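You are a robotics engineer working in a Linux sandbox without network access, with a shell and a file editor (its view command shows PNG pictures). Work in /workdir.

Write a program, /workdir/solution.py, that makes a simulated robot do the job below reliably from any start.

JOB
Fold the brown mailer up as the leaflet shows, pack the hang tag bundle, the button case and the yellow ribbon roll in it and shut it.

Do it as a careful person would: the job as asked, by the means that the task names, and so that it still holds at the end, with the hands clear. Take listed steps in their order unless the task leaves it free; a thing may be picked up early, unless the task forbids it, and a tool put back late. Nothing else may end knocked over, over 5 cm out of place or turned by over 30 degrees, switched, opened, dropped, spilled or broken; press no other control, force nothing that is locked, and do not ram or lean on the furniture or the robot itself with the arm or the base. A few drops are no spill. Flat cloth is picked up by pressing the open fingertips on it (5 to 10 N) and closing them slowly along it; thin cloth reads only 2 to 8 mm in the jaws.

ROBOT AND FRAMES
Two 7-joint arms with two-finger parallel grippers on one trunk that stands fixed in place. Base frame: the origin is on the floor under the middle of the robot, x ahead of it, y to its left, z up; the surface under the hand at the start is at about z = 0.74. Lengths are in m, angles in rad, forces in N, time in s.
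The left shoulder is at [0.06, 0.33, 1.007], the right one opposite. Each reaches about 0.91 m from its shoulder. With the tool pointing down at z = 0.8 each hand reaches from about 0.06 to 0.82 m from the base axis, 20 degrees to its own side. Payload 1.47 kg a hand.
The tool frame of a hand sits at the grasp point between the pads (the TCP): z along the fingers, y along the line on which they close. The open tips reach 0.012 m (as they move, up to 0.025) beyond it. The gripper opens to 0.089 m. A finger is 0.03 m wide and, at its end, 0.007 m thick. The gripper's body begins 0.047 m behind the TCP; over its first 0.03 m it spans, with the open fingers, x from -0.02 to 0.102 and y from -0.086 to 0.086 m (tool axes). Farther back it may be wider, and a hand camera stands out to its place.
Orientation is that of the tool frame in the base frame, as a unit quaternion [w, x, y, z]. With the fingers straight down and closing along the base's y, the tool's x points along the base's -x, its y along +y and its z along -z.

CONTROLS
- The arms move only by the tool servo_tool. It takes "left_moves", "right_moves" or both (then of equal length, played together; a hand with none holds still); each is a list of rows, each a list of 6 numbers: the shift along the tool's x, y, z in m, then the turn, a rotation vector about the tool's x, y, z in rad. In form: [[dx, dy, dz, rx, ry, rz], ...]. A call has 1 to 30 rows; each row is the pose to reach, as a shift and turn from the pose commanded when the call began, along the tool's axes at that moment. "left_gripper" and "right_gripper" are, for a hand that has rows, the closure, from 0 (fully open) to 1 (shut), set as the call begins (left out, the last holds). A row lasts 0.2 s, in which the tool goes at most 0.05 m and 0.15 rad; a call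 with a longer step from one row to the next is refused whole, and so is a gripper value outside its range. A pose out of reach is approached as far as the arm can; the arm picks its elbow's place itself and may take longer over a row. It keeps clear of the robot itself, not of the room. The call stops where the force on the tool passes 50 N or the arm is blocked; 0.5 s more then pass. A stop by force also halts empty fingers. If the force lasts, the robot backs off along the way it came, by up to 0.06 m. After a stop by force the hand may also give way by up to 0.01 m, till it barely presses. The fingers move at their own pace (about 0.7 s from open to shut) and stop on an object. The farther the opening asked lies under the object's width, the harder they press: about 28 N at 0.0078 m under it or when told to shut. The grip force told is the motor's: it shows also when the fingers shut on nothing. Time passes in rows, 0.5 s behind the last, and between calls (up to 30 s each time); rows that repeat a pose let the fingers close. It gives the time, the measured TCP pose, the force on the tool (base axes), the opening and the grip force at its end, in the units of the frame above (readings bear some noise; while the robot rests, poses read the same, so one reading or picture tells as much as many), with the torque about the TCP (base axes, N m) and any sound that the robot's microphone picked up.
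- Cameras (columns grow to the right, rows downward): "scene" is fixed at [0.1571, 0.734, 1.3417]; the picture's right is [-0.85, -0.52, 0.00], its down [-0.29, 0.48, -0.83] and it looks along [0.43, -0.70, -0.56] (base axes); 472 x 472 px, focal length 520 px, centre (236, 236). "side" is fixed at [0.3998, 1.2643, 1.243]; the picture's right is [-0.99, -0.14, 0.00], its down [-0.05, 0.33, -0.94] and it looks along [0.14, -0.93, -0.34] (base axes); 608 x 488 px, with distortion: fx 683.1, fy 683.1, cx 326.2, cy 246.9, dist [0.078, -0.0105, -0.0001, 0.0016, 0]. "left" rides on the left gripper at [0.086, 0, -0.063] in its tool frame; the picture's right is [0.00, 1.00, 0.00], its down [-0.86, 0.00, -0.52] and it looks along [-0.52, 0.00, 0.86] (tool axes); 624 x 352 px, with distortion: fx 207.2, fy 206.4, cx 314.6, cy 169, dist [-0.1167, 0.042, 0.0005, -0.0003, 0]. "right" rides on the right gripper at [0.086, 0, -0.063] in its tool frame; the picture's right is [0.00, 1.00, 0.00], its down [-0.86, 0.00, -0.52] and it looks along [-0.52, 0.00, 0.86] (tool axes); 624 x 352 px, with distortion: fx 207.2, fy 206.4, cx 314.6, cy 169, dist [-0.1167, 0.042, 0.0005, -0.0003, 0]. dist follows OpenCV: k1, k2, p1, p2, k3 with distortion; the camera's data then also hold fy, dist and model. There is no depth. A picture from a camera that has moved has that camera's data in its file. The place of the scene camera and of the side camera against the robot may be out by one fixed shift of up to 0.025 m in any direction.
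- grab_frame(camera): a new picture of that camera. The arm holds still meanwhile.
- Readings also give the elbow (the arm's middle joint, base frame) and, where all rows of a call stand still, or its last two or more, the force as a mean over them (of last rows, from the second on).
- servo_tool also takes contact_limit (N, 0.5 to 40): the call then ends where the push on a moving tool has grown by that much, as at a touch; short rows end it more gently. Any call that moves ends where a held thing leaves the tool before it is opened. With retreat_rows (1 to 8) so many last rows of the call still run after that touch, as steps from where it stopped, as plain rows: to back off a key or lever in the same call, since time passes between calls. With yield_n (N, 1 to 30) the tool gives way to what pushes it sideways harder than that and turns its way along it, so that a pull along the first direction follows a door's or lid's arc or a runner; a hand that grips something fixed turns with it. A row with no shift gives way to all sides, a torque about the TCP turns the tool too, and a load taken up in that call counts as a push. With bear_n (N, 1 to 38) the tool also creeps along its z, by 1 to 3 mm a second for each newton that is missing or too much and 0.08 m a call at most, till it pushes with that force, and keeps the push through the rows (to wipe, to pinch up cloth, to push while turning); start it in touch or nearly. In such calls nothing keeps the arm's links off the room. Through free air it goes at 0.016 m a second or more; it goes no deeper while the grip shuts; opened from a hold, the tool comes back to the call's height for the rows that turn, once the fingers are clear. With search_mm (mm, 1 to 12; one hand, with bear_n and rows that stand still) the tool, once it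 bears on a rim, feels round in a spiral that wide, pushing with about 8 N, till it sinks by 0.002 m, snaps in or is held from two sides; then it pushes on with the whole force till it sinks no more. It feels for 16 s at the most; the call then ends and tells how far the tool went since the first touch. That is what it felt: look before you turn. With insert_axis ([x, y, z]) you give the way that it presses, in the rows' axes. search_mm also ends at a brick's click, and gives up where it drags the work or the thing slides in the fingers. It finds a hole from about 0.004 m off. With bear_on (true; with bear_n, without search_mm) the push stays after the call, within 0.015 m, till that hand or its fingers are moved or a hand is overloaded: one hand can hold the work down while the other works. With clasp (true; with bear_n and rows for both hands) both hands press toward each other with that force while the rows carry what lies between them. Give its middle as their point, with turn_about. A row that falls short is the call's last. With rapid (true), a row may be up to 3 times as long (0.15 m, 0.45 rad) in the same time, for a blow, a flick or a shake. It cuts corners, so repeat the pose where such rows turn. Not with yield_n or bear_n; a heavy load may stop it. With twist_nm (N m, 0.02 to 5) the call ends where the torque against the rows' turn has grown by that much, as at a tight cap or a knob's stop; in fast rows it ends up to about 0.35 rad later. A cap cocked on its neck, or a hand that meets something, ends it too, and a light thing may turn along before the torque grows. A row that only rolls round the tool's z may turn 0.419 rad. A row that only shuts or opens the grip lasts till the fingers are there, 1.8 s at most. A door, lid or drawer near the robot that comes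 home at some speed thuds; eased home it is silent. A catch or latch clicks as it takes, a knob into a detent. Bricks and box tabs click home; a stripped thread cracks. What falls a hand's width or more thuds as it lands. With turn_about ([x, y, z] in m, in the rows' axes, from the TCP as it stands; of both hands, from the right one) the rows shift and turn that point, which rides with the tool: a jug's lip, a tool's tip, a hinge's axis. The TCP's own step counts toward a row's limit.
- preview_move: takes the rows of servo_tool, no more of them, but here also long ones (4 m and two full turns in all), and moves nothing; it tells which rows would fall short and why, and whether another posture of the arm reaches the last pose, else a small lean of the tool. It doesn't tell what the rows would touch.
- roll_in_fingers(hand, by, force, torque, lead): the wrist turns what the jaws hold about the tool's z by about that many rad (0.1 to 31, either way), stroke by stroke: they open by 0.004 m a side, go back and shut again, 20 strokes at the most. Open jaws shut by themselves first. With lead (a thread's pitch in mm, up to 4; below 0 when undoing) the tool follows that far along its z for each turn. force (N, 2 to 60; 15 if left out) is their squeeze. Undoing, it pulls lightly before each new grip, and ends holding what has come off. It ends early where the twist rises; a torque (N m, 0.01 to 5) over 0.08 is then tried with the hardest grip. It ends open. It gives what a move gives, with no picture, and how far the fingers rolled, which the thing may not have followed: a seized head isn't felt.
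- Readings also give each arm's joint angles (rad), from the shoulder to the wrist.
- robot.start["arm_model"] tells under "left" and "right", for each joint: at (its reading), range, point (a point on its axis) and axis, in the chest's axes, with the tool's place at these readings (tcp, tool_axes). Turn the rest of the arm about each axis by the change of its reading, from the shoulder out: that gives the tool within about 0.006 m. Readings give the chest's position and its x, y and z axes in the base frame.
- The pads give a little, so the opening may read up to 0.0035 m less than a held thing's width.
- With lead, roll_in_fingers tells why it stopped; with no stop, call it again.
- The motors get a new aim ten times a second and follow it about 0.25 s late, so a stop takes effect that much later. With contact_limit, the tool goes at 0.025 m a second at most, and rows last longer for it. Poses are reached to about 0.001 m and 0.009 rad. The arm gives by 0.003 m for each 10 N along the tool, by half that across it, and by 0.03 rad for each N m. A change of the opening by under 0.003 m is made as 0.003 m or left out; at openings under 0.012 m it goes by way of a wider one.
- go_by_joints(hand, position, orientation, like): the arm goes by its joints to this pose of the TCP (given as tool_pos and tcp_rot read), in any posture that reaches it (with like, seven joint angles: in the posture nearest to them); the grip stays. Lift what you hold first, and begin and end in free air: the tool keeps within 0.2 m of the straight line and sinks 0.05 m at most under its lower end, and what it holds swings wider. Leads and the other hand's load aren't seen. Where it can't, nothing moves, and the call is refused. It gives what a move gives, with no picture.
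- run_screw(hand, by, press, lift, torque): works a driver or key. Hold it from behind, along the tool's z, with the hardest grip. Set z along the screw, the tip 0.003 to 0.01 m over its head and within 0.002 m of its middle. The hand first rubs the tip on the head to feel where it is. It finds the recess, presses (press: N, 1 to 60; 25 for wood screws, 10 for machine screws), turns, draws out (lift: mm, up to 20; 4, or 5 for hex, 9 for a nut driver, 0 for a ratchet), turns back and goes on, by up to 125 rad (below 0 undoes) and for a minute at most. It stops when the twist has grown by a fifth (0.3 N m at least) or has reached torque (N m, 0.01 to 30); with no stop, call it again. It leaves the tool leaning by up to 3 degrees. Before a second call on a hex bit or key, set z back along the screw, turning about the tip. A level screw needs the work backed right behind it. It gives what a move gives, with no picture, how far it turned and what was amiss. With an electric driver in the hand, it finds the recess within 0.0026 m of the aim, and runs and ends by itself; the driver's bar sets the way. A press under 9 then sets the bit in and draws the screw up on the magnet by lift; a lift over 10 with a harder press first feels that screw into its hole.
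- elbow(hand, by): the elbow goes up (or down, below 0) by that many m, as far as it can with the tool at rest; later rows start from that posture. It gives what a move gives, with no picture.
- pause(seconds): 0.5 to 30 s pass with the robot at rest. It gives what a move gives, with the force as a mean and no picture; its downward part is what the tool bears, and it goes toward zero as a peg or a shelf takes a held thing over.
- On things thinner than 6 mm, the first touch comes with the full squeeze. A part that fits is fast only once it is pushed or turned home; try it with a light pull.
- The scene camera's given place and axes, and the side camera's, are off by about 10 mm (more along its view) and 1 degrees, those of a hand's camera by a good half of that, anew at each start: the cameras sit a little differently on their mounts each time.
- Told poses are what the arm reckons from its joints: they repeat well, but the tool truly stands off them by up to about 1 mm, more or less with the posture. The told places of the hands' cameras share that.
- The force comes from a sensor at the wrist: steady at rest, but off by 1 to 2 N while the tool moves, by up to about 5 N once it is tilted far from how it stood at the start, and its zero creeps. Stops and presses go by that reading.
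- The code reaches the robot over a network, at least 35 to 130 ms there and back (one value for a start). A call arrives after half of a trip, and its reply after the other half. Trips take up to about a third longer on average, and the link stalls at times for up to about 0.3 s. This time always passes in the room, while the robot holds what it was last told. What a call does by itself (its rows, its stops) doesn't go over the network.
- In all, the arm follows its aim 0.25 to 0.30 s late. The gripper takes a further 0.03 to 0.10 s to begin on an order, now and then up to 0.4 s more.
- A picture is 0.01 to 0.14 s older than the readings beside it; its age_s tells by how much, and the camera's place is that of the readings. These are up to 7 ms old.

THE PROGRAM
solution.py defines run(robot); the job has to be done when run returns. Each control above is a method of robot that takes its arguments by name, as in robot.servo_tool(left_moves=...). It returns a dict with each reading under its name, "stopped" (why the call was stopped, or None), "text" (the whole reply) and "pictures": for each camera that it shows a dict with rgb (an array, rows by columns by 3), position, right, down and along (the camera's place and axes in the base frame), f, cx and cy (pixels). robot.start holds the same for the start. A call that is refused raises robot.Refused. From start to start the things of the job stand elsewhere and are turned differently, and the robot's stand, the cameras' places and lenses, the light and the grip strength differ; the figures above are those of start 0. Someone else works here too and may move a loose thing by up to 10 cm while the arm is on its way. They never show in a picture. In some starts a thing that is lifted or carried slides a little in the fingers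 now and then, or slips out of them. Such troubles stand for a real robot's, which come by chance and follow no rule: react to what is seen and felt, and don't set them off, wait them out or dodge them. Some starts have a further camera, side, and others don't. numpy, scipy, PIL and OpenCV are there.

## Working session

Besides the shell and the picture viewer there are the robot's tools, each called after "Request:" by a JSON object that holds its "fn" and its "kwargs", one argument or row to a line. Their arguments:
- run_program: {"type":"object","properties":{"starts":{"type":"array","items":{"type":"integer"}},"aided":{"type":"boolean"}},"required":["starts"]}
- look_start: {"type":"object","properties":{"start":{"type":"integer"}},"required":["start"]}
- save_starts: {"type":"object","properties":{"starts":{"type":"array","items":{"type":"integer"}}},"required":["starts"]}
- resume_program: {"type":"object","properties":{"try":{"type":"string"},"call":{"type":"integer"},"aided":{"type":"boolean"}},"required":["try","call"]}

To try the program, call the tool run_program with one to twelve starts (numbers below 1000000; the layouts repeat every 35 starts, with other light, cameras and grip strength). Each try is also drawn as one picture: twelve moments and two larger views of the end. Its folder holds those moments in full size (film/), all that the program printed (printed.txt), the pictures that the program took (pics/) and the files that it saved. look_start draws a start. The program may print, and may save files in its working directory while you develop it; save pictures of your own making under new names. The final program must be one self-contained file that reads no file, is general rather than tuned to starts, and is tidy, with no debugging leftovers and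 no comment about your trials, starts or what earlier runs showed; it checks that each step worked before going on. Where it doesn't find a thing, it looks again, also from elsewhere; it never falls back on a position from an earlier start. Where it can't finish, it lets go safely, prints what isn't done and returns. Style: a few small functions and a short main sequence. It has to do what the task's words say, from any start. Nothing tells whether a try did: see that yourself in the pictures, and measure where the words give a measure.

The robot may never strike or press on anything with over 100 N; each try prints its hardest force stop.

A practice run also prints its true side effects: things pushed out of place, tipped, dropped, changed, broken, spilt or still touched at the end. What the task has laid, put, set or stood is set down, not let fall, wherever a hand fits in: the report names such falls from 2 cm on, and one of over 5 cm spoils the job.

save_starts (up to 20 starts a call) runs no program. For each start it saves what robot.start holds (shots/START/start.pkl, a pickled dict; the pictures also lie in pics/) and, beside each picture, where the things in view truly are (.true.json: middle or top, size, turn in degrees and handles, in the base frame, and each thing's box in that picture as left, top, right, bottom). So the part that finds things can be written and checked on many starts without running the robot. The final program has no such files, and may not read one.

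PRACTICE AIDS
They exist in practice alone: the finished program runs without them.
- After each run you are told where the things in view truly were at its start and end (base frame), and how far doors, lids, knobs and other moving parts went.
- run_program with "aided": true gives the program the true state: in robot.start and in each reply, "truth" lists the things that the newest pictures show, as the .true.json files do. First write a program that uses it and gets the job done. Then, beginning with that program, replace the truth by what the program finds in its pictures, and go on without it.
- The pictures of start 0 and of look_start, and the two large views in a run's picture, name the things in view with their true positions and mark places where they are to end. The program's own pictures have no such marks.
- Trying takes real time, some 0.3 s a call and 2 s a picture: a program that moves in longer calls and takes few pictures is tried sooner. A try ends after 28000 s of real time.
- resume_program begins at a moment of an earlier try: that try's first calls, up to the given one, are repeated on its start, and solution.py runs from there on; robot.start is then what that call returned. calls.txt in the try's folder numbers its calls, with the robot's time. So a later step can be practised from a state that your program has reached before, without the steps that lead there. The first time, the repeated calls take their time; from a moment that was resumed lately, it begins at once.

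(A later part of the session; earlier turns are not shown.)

```bash
cd /workdir && cat exp/s3.py | cut -c1-220; grep -h "90|" runs/03[0-9]*/printed.txt runs/04[0-3]*/printed.txt | grep "Lo" | cut -c1-220 | tail -4; sed -n '/^== 7/,/^== 8/p' runs/052_start32/log.txt | cut -c1-200 | tail -24
```

```text
def cradle(b,phi,t,ln,w=43,r=33,up=0,x=5):
    H,L=lidframe(phi); T=L@Rx(t)
    return b.pose(H+L@(x,0,114.4)+T@(0,1.5,r)+(0,0,up),lean(ln,-90),(1,0,0),(0,w/2,ext(w)))
def backstop(b,gap,up=0): return b.pose((0,60.5+gap,30+up),Rx(-12)@lean(30,180),(0,1,0),(-15,0,ext(70)))
def main(b):
    b.tabs=False; b.o=np.array([506,2,740.]); b.M=Rz(-90)
    let_wing(b,1)
    b.go({1:[cradle(b,30,64,0,up=60,x=130),cradle(b,30,64,0,up=40)]},grip={1:43}); b.go({1:cradle(b,30,74,0)},v=8,tag='on'); b.joints()
    print(b.at(1,(0,21.5,ext(43))))
    let_wing(b,-1)
    b.go({-1:[backstop(b,50,130),backstop(b,15)]},grip={-1:70}); b.go({-1:backstop(b,0.5)},v=5,tag='at'); b.joints(); b.snap('side')
    for p,t,l in((35,85,0),(38,98,0),(40,110,0),(50,112,10),(58,112,18),(64,111,24),(69,106,28)): b.go({1:cradle(b,p,t,l)},v=5,tag=f'{p} {t}')
    b.snap('side','right')
    b.go({1:cradle(b,69,106,28,up=60)},grip={1:60},v=8,tag='off')
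    b.go({1:lid_press(b,65,30,100)},grip={1:0}); b.log()
    for p in(70,80,86,90,92): b.go({1:lid_press(b,p,0,100)},v=6,tag=str(p))
    b.go({1:lid_press(b,90,40,100),-1:backstop(b,15,60)},v=15,wait=15,tag='done'); b.snap('side')
#21 90| l[-104  -16  114]F[-1.   0.2 -0.6]w0 r[ 45 -59  32]F[0.7 0.7 0.4]w3 m[0 0 2]y-90t0 F89 eLF100 Li6 Lo85 Lt7 eRB90 eRF90 Ri107 Ro90 Rt70
#218 tuck_in_side:976 l[-48  47 200]F[0.5 0.1 0.2]w0 r[89 -8 23]F[-0.1 -0.3  0.1]w24 m[-1  3]y2t0 B91 eRB90 eRF90 Ri109 Ro90 Rt70
#219 roll_side:1004 l[-199  127  188]F[ 0.4 -0.2  0.3]w0 r[89 -8 23]F[-0.2  0.1  0.1]w24 m[-1  3]y2t0 B91 eRB90 eRF90 Ri109 Ro90 Rt70
#220 press_side_home:983 l[-200  127  188]F[0.4 0.2 0.1]w0 r[ 90 -38  95]F[-0.2  0.1  0.2]w24 m[-1  3]y2t0 B91 eRB90 eRF90 Ri109 Ro90 Rt70
#221 press_side_home:984 l[-200  127  188]F[ 0.3 -0.1  0.2]w0 r[88 10 77]F[-0.2 -0.1  0.1]w0 m[-1  3]y2t0 B91 eRB90 eRF90 Ri109 Ro90 Rt70
#222 press_side_home:985 l[-200  126  188]F[0.5 0.1 0.3]w0 r[87 10 74]F[ 1.8 -3.7 18.9]w0 m[-1  3]y2t0 B91 eRB90 eRF90 Ri109 Ro90 Rt70
#223 press_side_home:986 l[-200  127  188]F[0.6 0.1 0. ]w0 r[101 -49 105]F[ 0.2  0.3 -0.2]w0 m[-1  3]y2t0 B91 eRB90 eRF90 Ri109 Ro90 Rt70
#224 roll_side:1008 l[-200  127  188]F[0.6 0.2 0.2]w0 r[ 75 -33  94]F[-0.3  0.1 -0.1]w48 m[-1  3]y2t0 B91 eRB90 eRF90 Ri109 Ro90 Rt70
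#225 tuck_in_side:971 l[-200  127  188]F[ 0.6 -0.1  0. ]w0 r[72 -9 32]F[-0.4  0.1  0.1]w48 m[-1  3]y2t0 B91 eRB90 eRF90 Ri109 Ro90 Rt70
#226 tuck_in_side:973 l[-200  127  188]F[ 0.6 -0.2  0.2]w0 r[77 -9 26]F[-0.5 -0.4 -0.2]w38 m[-4  3]y1t0 B91 eRB90 eRF90 Ri109 Ro90 Rt70
#227 tuck_in_side:973 l[-200  127  188]F[ 0.7 -0.2  0.2]w0 r[80 -9 22]F[-0.4 -0.3  0.1]w29 m[-4  3]y1t0 B91 eRB90 eRF90 Ri109 Ro90 Rt70
#228 tuck_in_side:973 l[-200  127  188]F[ 0.7 -0.2  0.1]w0 r[83 -8 19]F[-0.4 -0.3  0.5]w24 m[-4  3]y1t0 B91 eRB90 eRF90 Ri109 Ro90 Rt70
#229 tuck_in_side:973 l[-200  127  188]F[0.6 0.  0.1]w0 r[87 -9 19]F[-0.3 -0.  -0.1]w17 m[-4  3]y1t0 B91 eRB90 eRF90 Ri109 Ro90 Rt70
#230 tuck_in_side:973 l[-200  127  188]F[ 0.7 -0.2  0.2]w0 r[90 -9 26]F[-0.4 -0.5  0.2]w12 m[-1  3]y2t0 B91 eRB90 eRF90 Ri109 Ro90 Rt69
#231 tuck_in_side:974 l[-200  127  188]F[ 0.8 -0.1  0.2]w0 r[90 -9 26]F[-0.2 -0.5  0. ]w10 m[0 4]y1t0 B91 eRB90 eRF90 Ri110 Ro90 Rt70
   heard click, click
#232 tuck_in_side:975 l[-200  126  188]F[0.6 0.1 0.3]w0 r[89 -8 24]F[ 2.9 -5.9 18.7]w10 m[-1  6]y1t0 B91 F87 eRB90 eRF90 Ri100 Ro90 Rt80
#233 tuck_in_side:976 l[-200  127  188]F[0.6 0.2 0.1]w0 r[89 -8 24]F[-0.2 -0.1  0. ]w24 m[-1  5]y-0t0 B91 F88 eRB90 eRF90 Ri99 Ro90 Rt80
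#234 press_side_home:983 l[-200  127  188]F[0.5 0.1 0. ]w0 r[ 90 -39  93]F[-0.2 -0.   0. ]w24 m[-1  5]y-0t0 B91 F88 eRB90 eRF90 Ri99 Ro90 Rt80
#235 press_side_home:984 l[-200  127  188]F[ 0.4 -0.1  0. ]w0 r[88 10 77]F[-0.5 -0.2  0.5]w0 m[-2  6]y1t0 B91 F88 eRB90 eRF90 Ri99 Ro90 Rt80
#236 press_side_home:985 l[-200  126  188]F[ 0.5 -0.1  0. ]w0 r[87 10 72]F[ 2.  -4.7 18. ]w0 m[-2  6]y1t0 B91 F88 eRB90 eRF90 Ri95 Ro90 Rt85
#237 press_side_home:986 l[-200  127  188]F[ 0.7 -0.1 -0.2]w0 r[101 -50 105]F[-0.4  0.1 -0.1]w0 m[-2  6]y1t0 B91 F88 eRB90 eRF90 Ri95 Ro90 Rt85
   swing right [ 0.4  0.2  0.   1.4 -0.   1.5  2. ] 565.6
  look (560,25,-91) o0.90 err[-2.2 -1.2]-0.6 Rt89/85 Ro91/90 Ri90/95 eRB85/90
== 8 roll the left wall in after call 244 clock 569.0 real 944
```

```bash
cd /workdir && for s in 33 6 26 13; do echo $s; sed -n '/^== 7/,/^== 8/p' runs/052_start$s/log.txt | grep -A1 ":97[456]\|:985\|heard" | grep ":97[456]\|:985\|heard" | sed 's/l\[.*w0 r/r/; s/eR[BF][0-9]*//g' | cut -c1-150; done; sed -n '/^== 7/,/^== 8/p' runs/052_start32/log.txt | sed 's/eR[BF][0-9]*//g' | cut -c1-170 | sed -n 10,21p
```

```text
33
#219 tuck_in_side:974 r[ 90 -10  25]F[ 1.  -1.1 -1.6]w10 m[-1  3]y0t1 B91  Ri109 Ro90 Rt71
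#220 tuck_in_side:975 r[90 -9 22]F[ 3.9 -4.5 13.2]w10 m[-1  3]y0t0 B91  Ri108 Ro90 Rt72
#221 tuck_in_side:976 r[90 -9 22]F[ 1.  -1.1 -1.1]w24 m[0 2]y0t0 B91  Ri102 Ro90 Rt77
   heard click, click
#225 press_side_home:985 r[87  9 72]F[ 3.4 -3.9 17.4]w0 m[-2  3]y1t0 B91 F88  Ri98 Ro90 Rt81
6
#228 tuck_in_side:974 r[90 -8 25]F[-0.5 -0.9 -0.5]w11 m[-1  3]y1t0 B91   Ri109 Ro90 Rt70
#229 tuck_in_side:975 r[90 -8 24]F[ 1.9 -2.9 14.9]w11 m[-1  3]y1t0 B91   Ri109 Ro90 Rt70
#230 tuck_in_side:976 r[90 -8 24]F[-0.5 -0.8 -0.5]w24 m[-1  2]y1t0 B91   Ri109 Ro90 Rt70
#234 press_side_home:985 r[88 10 73]F[ 4.2 -5.4 20.5]w0 m[-2  3]y1t0 B91   Ri109 Ro90 Rt70
#243 tuck_in_side:974 r[90 -9 26]F[-0.4 -0.8 -0.7]w10 m[-1  4]y1t0 B91   Ri110 Ro90 Rt70
   heard click, click
#244 tuck_in_side:975 r[90 -7 22]F[ 2.3 -3.1 12.4]w10 m[-2  5]y-0t0 B91 F87   Ri100 Ro90 Rt80
#245 tuck_in_side:976 r[89 -8 21]F[-0.2 -0.8 -0.9]w24 m[-2  5]y-0t0 B91 F88  Ri99 Ro90 Rt80
#248 press_side_home:985 r[87 10 71]F[ 2.7 -5.  17.3]w0 m[-2  5]y-0t0 B91 F88   Ri95 Ro90 Rt85
26
#239 tuck_in_side:974 r[90 -9 26]F[ 0.6 -0.8 -0.6]w11 m[0 3]y1t1 B91 Ri109 Ro90 Rt70
#240 tuck_in_side:975 r[89 -8 23]F[ 3.8 -3.5 13.5]w11 m[-1  4]y1t0 B91 Ri109 Ro90 Rt70
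#241 tuck_in_side:976 r[89 -8 23]F[ 0.5 -0.3  0. ]w24 m[-2  3]y1t0 B91 Ri109 Ro90 Rt70
#245 press_side_home:985 r[88 10 74]F[ 5.  -5.3 22.6]w0 m[-2  3]y1t0 B91 Ri108 Ro90 Rt70
#254 tuck_in_side:974 r[90 -9 25]F[ 0.5 -0.2 -0.5]w10 m[-1  5]y0t0 B91 Ri110 Ro90 Rt70
   heard click, click
#255 tuck_in_side:975 r[90 -7 20]F[ 1.9 -1.4 10.8]w10 m[-1  6]y0t0 B91 F88 Ri100 Ro90 Rt80
#256 tuck_in_side:976 r[90 -7 20]F[ 0.5 -0.4 -0.2]w24 m[-1  6]y0t0 B91 F88 Ri99 Ro90 Rt80
#259 press_side_home:985 r[87 10 72]F[ 3.  -3.1 17.6]w0 m[-2  6]y0t0 B91 F88 Ri95 Ro90 Rt86
13
#233 tuck_in_side:974 r[90 -9 25]F[ 0.2 -1.3 -0.2]w10 m[0 4]y0t1 B91   Ri109 Ro90 Rt72
#234 tuck_in_side:975 r[89 -8 22]F[ 2.9 -3.2 13.2]w10 m[-1  5]y0t0 B91 lid11   Ri106 Ro90 Rt74
#235 tuck_in_side:976 r[90 -8 22]F[ 0.4 -1.2  0.7]w24 m[-1  4]y0t0 B91   Ri102 Ro90 Rt77
   heard click, click
#239 press_side_home:985 r[87 10 72]F[ 3.  -4.9 20.6]w0 m[-1  4]y1t0 B91 F88   Ri95 Ro90 Rt84
#203 raise_side:964 l[-52 -59  34]F[-0.4 -0.  -0.2]w3 r[124 -16  78]F[-0.1  0.3  0.5]w47 m[-1  1]y0t1 F89  Ri4 Ro84 Rt4
#204 raise_side:965 l[-53 -59  33]F[-2.7 -0.4 -1.5]w3 r[ 81 -14  71]F[1.6 0.6 4.8]w48 m[-3  1]y0t0 F90   Ri17 Ro90 Rt60
#205 roll_side:997 l[-52 -59  33]F[ 0.2 -0.1 -0.2]w30 r[ 80 -15  71]F[ 1.3 -0.3  3.8]w48 m[-3  1]y0t0 F90   Ri16 Ro90 Rt60
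#206 roll_side:998 l[-82 -59  98]F[0.2 0.2 0.1]w30 r[ 80 -15  71]F[ 1.2 -0.3  3.9]w48 m[-4  1]y0t0 B71 F90   Ri16 Ro90 Rt61
#208 roll_side:999 l[-47 157 176]F[ 0.6 -0.1  0.3]w0 r[ 79 -15  70]F[ 0.4 -0.3  3.4]w48 m[-13   3]y-0t0 B72 F89   Ri14 Ro90 Rt61
#209 roll_side:1000 l[-48  47 201]F[0.7 0.5 0.1]w0 r[ 79 -15  70]F[-0.2  0.4  3.2]w48 m[-13   2]y1t0 B90   Ri12 Ro90 Rt64
#210 tuck_in_side:971 l[-48  47 200]F[0.5 0.2 0.1]w0 r[71 -9 32]F[-1.4 -0.6  1.9]w48 m[-13   3]y1t0 B91   Ri48 Ro90 Rt97
#211 tuck_in_side:973 l[-48  47 200]F[ 0.6  0.3 -0.1]w0 r[77 -9 26]F[-1.1 -0.8  1.4]w38 m[0 1]y3t0 B90   Ri48 Ro90 Rt98
#212 tuck_in_side:973 l[-48  47 200]F[0.5 0.2 0.2]w0 r[81 -9 22]F[-0.1 -0.   2.7]w29 m[-2  1]y3t0 B90   Ri60 Ro90 Rt98
#213 tuck_in_side:973 l[-48  47 200]F[0.4 0.3 0.1]w0 r[81 -9 22]F[-0.9 -0.9  3.9]w26 m[-2  2]y3t0 B91   Ri64 Ro89 Rt97
#214 tuck_in_side:973 l[-48  47 200]F[0.3 0.1 0.3]w0 r[84 -9 22]F[-1.7 -0.6  4.2]w23 m[-1  2]y3t0 B91   Ri77 Ro89 Rt88
#215 tuck_in_side:973 l[-48  47 200]F[0.3 0.2 0.1]w0 r[89 -9 25]F[ 0.4 -0.4  0.8]w17 m[2 3]y2t1 B91   Ri96 Ro89 Rt75
```

```bash
cd /workdir && tail -14 runs/052_start33/log.txt | cut -c1-260; ls runs/052_start26/pics/*.png | head -12 | xargs -n1 basename | tr '\n' ' '; python3 - <<'E'
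import cv2,glob,numpy as np
f=sorted(glob.glob('runs/052_start26/pics/*.png'))[4:12]
ims=[cv2.imread(x) for x in f]
cv2.imwrite('view/a.png',cv2.resize(np.vstack([np.hstack(ims[:3]),np.hstack(ims[3:6])]),None,fx=.75,fy=.75,interpolation=cv2.INTER_AREA))
E
```

```text
#268 press_side_home:983 l[-82 -39  93]F[11.5  3.4 -7.6]w26 r[ 40 -62  40]F[-13.4  -2.9  10. ]w3 m[ 2 -5]y2t10 F90 eLB90 eLF90 Li96 wL7 Lo90 Lt83
#269 press_side_home:984 l[-74  -1  75]F[ 14.6 -16.4  -0.5]w11 r[ 44 -48  42]F[-15.9  17.6   4. ]w5 m[16 14]y-6t6 eLB90 eLF90 Li96 wL7 Lo90 Lt83
#270 press_side_home:985 l[-73  -1  68]F[ 11.2 -20.8  12.5]w11 r[ 46 -48  39]F[-14.7  19.2  -2.3]w5 m[19 15]y-5t5 eLB90 eLF90 Li96 wL7 Lo90 Lt84
#271 press_side_home:986 l[-89 -48 104]F[17.8  6.7 -9.7]w12 r[ 35 -66  41]F[-20.1  -5.6   9.7]w4 m[-17 -11]y6t12 F88 eLB90 eLF90 Li96 Lo90 Lt83
#272 roll_side:1012 l[-95 -48 106]F[ 9.9  4.2 -3.2]w12 r[ 44 -64  34]F[-10.9  -3.4   2.4]w29 m[-23  -9]y7t11 F89 eLB90 eLF90 Li95 Lo90 Lt84
#273 roll_side:1013 l[-82 -48 111]F[25.1  5.   2.9]w11 r[ 65 -69  94]F[-26.4  -3.9  -3.8]w29 m[10 -8]y3t6 F89 eLB90 eLF90 Li96 Lo90 Lt84
   ! servo_tool stopped in row 9 (left hand): the force on the tool passed its limit at 60 N (the readings are from after the stop); the commanded pose is now the measured one
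  #274 TROUBLE a move was cut short: stopped in row 9 (left hand): the force on the tool passed its limit at 60 N (the readings are from after the stop); the commanded pose is now the measured one
  #274 TROUBLE the robot refused a call: it found no way there; nothing moved
   heard thud
#275 let_go:245 m[-34 -46]y34t0 Li95 wL7 Lo90 Lt84 lid0
   swing left [ 0.  -0.   0.3  1.7  0.   1.5  1.9] 630.3
   swing right [ 0.1  0.   0.3  1.6 -0.   1.5  2. ] 631.4
end real 1174
000_left.png 000_right.png 000_scene.png 000_side.png 004_left.png 005_right.png 011_left.png 012_right.png 016_right.png 029_right.png 040_right.png 052_right.png 
```

View /workdir/view/a.png

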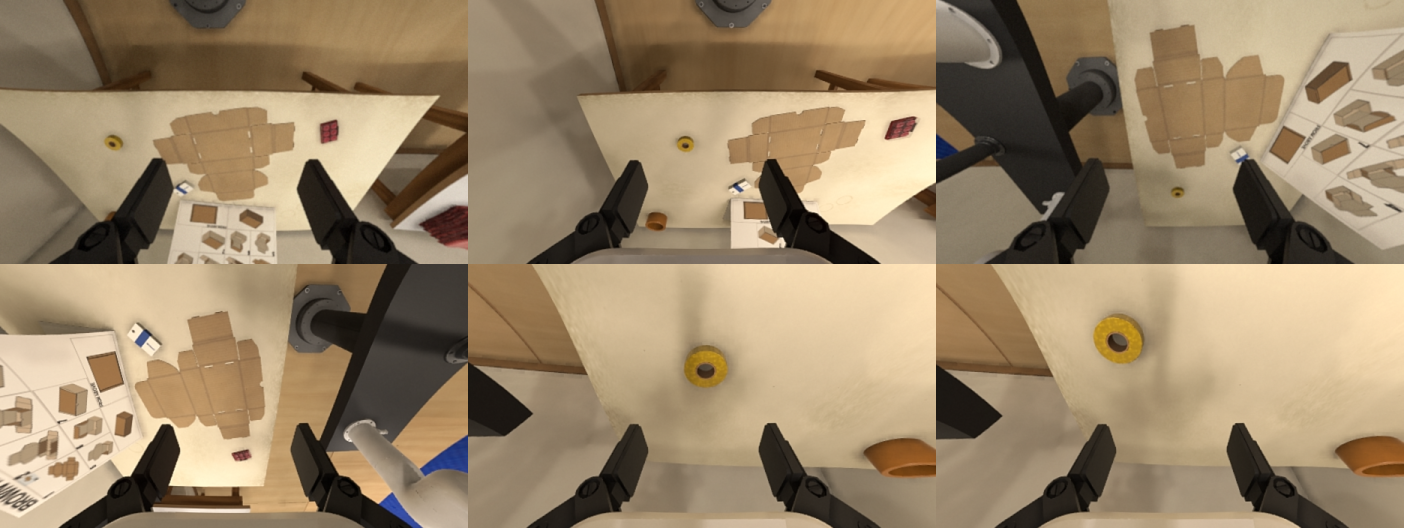

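```bash
cd /workdir; ls; ls parts tools exp; wc -l parts/*; cat parts/1_base.py
```

```text
exp
parts
pics
runs
shots
solution.py
src
start0
tools
view
exp:
common.py
e1.py
e2.py
e3.py
e4.py
e5.py
e6.py
e7.py
e8.py
s1.py
s2.py
s3.py
x1.py
x2.py

parts:
1_base.py
2_model.py
3_vision.py
4_things.py
5_fold.py
6_main.py
dev.py

tools:
avg.py
geo.py
kin.py
last.sh
maps.py
mk.py
mk.sh
mock.py
montage.py
plan.py
rect.py
scan.py
scan2.py
scan3.py
scan4.py
scan5.py
tv.py
  250 parts/1_base.py
   72 parts/2_model.py
  227 parts/3_vision.py
  165 parts/4_things.py
  386 parts/5_fold.py
   64 parts/6_main.py
   97 parts/dev.py
 1261 total
"""Fold a roll-end mailer, pack three things in it and shut it.

Lengths are in mm, angles in degrees and heights count from the table top.
Side -1 is left and +1 is right. A pose is a pair (place, rotation matrix).
The mailer's own frame lies on the table under the middle of its base, with y
toward the lid and x toward the right wall.
"""
from contextlib import suppress
from functools import partial
from itertools import product

import cv2
import numpy as np
from scipy.ndimage import map_coordinates
from scipy.optimize import least_squares
from scipy.spatial.transform import Rotation

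HAND = {-1: 'left', 1: 'right'}
X, Y, Z = np.eye(3)
TABLE = 740 * Z
OPEN = 89
SAFE_HEIGHT = 270
TRIES = 3
SURVEY_POSTURE = [0.47, -0.45, 0, 2.15, 0, 1.45, -2.67]
WATCH_POSTURE = [0.41, -0.02, 0, 1.69, 0, 1.48, 1.99]
SIDE_POSTURE = [-2.1, 1.1, 2.1, 2.7, -0.2, 0.3, 0.4]
WING_POSTURE = [1.88, -1.6, -1.24, 1.97, -0.9, 1.3, -0.86]


class Trouble(Exception):
    """Something did not go as it should."""


# ------------------------------------------------------------------ geometry

def cs(angle):
    return np.cos(np.radians(angle)), np.sin(np.radians(angle))


def wrap(angle, middle=0, period=360):
    return (angle - middle + period / 2) % period - period / 2 + middle


def rot(vector):
    """The turn about a vector by its length in degrees."""
    return cv2.Rodrigues(np.radians(vector))[0]


def heading(azimuth):
    return np.array([*cs(azimuth), 0])


def bearing(vector):
    return np.degrees(np.arctan2(vector[1], vector[0]))


def lean(tilt, azimuth):
    """Where the fingers point when the hand leans toward an azimuth."""
    c, s = cs(tilt)
    return -s * heading(azimuth) - c * Z


def axes(fingers, camera):
    """The tool's axes, from the way the fingers point and the camera's side."""
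    x = camera - fingers * (camera @ fingers)
    x = x / np.linalg.norm(x)
    return np.stack([x, np.cross(fingers, x), fingers], axis=1)


def tip(width=0, x=0, y=0):
    """A point at the finger ends, in tool axes; they draw back as they open."""
    return np.array([x, y, np.sqrt(55 ** 2 - (width / 2 - 9) ** 2) - 29.8])


def shoulder(side):
    return np.array([60, -330 * side, 267])


def stretch(side, pose):
    """The way from the shoulder to the wrist."""
    return pose[0] - 247 * pose[1][:, 2] - shoulder(side)


def raised(pose, by):
    return pose[0] + by * Z, pose[1]


def drawn_back(pose, by):
    return pose[0] - by * pose[1][:, 2], pose[1]


def aloft(pose, height=SAFE_HEIGHT):
    return raised(pose, max(0, height - pose[0][2]))


# -------------------------------------------------------------------- motion

def swing_and_twist(side, rotation):
    """A rotation as numbers that can be blended within the wrist's range."""
    axis = np.cross(-Z, rotation[:, 2])
    size = np.linalg.norm(axis)
    swing = axis / max(size, 1e-9) * np.degrees(np.arctan2(size, -rotation[2, 2]))
    twist = bearing(rot(-swing) @ rotation[:, 0])
    return np.array([*swing[:2], wrap(twist, 45 * side)])


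def blend(side, a, b, share):
    turn = (1 - share) * swing_and_twist(side, a[1]) + share * swing_and_twist(side, b[1])
    return a[0] + share * (b[0] - a[0]), rot(turn * (1, 1, 0)) @ axes(-Z, heading(turn[2]))


def rows_needed(side, a, b, step, turn):
    change = swing_and_twist(side, b[1]) - swing_and_twist(side, a[1])
    angle = np.linalg.norm(change[:2]) + abs(change[2])
    return int(max(np.linalg.norm(b[0] - a[0]) / step, angle / turn)) + 1


def fill_in(start, stations, step, turn):
    """Short rows through a list of stations, each of which is {side: pose}."""
    rows = []
    for a, b in zip([start] + stations, stations):
        n = max(rows_needed(s, a[s], b[s], step, turn) for s in b)
        rows += [{s: blend(s, a[s], b[s], (i + 1) / n) for s in b} for i in range(n)]
    return rows


def within_reach(side, pose):
    """Shift a pose sideways if the arm would be folded too tightly or stretched too far."""
    x, y, z = stretch(side, pose)
    too_near = np.sqrt(max(0, 245 ** 2 - y * y - z * z)) - x
    too_far = np.hypot(x, y) - np.sqrt(702 ** 2 - z * z)
    return pose[0] + max(0, too_near) * X - max(0, too_far) * heading(bearing((x, y))), pose[1]


class Arms:
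    """Moves the two hands through poses given in the base frame."""

    def __init__(self, robot):
        self.robot = robot
        self.reading = dict(robot.start)
        self.aim = {s: self.pose(s) for s in HAND}
        self.clicks = 0

    def call(self, control, **arguments):
        try:
            reply = getattr(self.robot, control)(**arguments)
        except self.robot.Refused as refusal:
            raise Trouble(f'the robot refused a call: {refusal}')
        self.reading.update(reply)
        self.clicks += str(reply.get('heard')).count('click')
        return reply

    def pose(self, side):
        place = 1000 * np.array(self.reading[HAND[side] + '_tool_pos']) - TABLE
        return place, Rotation.from_quat(np.roll(self.reading[HAND[side] + '_tcp_rot'], -1)).as_matrix()

    def width(self, side):
        return 1000 * self.reading[HAND[side] + '_gripper_width']

    def joints(self, side):
        return np.array(self.reading[HAND[side] + '_joint angles'])

    def is_twisted(self, side):
        """Whether the wrist is bent the other way than when the hand hangs down."""
        return abs(self.joints(side)[4]) > 1.6 or self.joints(side)[5] < 0

    def shifted(self, side, by):
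        return self.aim[side][0] + by, self.aim[side][1]

    def move(self, paths, step=36, turn=7.5, grip=None, wait=0, touch=None):
        """Follow {side: pose or list of poses}; True if a touch ended the move.

        step and turn limit each row of 0.2 s, grip is {side: opening}, wait
        counts the rows at rest that follow and touch is a force in N.
        """
        paths = {**{s: self.aim[s] for s in grip or {}}, **paths}
        paths = {s: p if isinstance(p, list) else [p] for s, p in paths.items()}
        stations = [{s: p[min(i, len(p) - 1)] for s, p in paths.items()}
                    for i in range(max(map(len, paths.values())))]
        *way, end = fill_in(self.aim, stations, step, turn)
        rows = [{s: within_reach(s, p) for s, p in row.items()} for row in way] + [end] * (wait + 1)
        options = {HAND[s] + '_gripper': float(np.interp(w, (0, 45, OPEN), (1, 0.5, 0)))
                   for s, w in (grip or {}).items()}
        if touch:
            options['contact_limit'] = touch
        while rows:
            rows = fill_in(self.aim, rows, 49, 8.4)
            batch, rows = rows[:20], rows[20:]
            stop = self.play(batch, options)
            if stop and 'left the tool' in stop:
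                gaps = [sum(np.linalg.norm(p[0] - self.aim[s][0]) for s, p in row.items()) for row in batch]
                rows = batch[np.argmin(gaps):] + rows
            elif stop and touch and 'as was asked' in stop:
                return True
            elif stop:
                raise Trouble(f'a move was cut short: {stop}')
        return False

    def play(self, rows, options):
        """Send one batch of rows; tells why it stopped, if it did."""
        moves = {}
        for s in rows[0]:
            place, back = self.aim[s][0], self.aim[s][1].T
            moves[HAND[s] + '_moves'] = [
                np.r_[back @ (row[s][0] - place) / 1000, Rotation.from_matrix(back @ row[s][1]).as_rotvec()].tolist()
                for row in rows]
        reply = self.call('servo_tool', **moves, **options)
        stop = reply['stopped'] or ('out of reach' if 'out of reach' in reply['text'] else None)
        self.aim.update({s: self.pose(s) for s in rows[0]} if stop else rows[-1])
        return stop

    def grip(self, openings):
        self.move({}, grip=openings, wait=4)

    def enter(self, poses, grip=None, postures=None):
        """Come down to these poses from above; postures is {side: joint angles} to start from."""
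        for s, joints in (postures or {}).items():
            self.swing(s, aloft(poses[s], SAFE_HEIGHT + 50), joints)
        self.move({s: [aloft(p), p] for s, p in poses.items()}, grip=grip)

    def swing(self, side, pose, joints):
        """Go to a pose by the joints, ending near these joint angles."""
        reply = self.call('go_by_joints', hand=HAND[side], position=((pose[0] + TABLE) / 1000).tolist(),
                          orientation=np.roll(Rotation.from_matrix(pose[1]).as_quat(), 1).tolist(), like=joints)
        self.aim[side] = self.pose(side) if reply['stopped'] else pose
        if reply['stopped']:
            raise Trouble(f'a swing of the arm was cut short: {reply["stopped"]}')

    def withdraw(self, spot, sides=HAND):
        """Lift the hands clear, open, with their cameras facing a spot from both sides."""
        middle = np.array([np.clip(spot[0], 420, 560), np.clip(spot[1], -60, 110), 360])
        poses = {s: (middle - 140 * s * Y, axes(-Z, -s * Y)) for s in sides}
        with suppress(Trouble):
            self.move({s: [aloft(self.aim[s]), aloft(self.aim[s], 350) if self.is_twisted(s) else poses[s]]
                       for s in sides})
        for s in sides:
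            off_posture = np.abs(self.joints(s) - WATCH_POSTURE)[[0, 2, 4]].max() > 0.3
            if off_posture or np.linalg.norm(self.aim[s][0] - poses[s][0]) > 1:
                self.swing(s, poses[s], WATCH_POSTURE)
        if min(self.width(s) for s in sides) < OPEN - 3:
            self.grip(dict.fromkeys(sides, OPEN))

    def let_go(self):
        """Ease the fingers off whatever they hold and back away from it."""
        self.grip({s: min(OPEN, self.width(s) + 16) for s in HAND})
        low = [s for s in HAND if self.aim[s][0][2] < SAFE_HEIGHT]
        if low:
            self.move({s: drawn_back(self.aim[s], 70) for s in low}, step=12)
```

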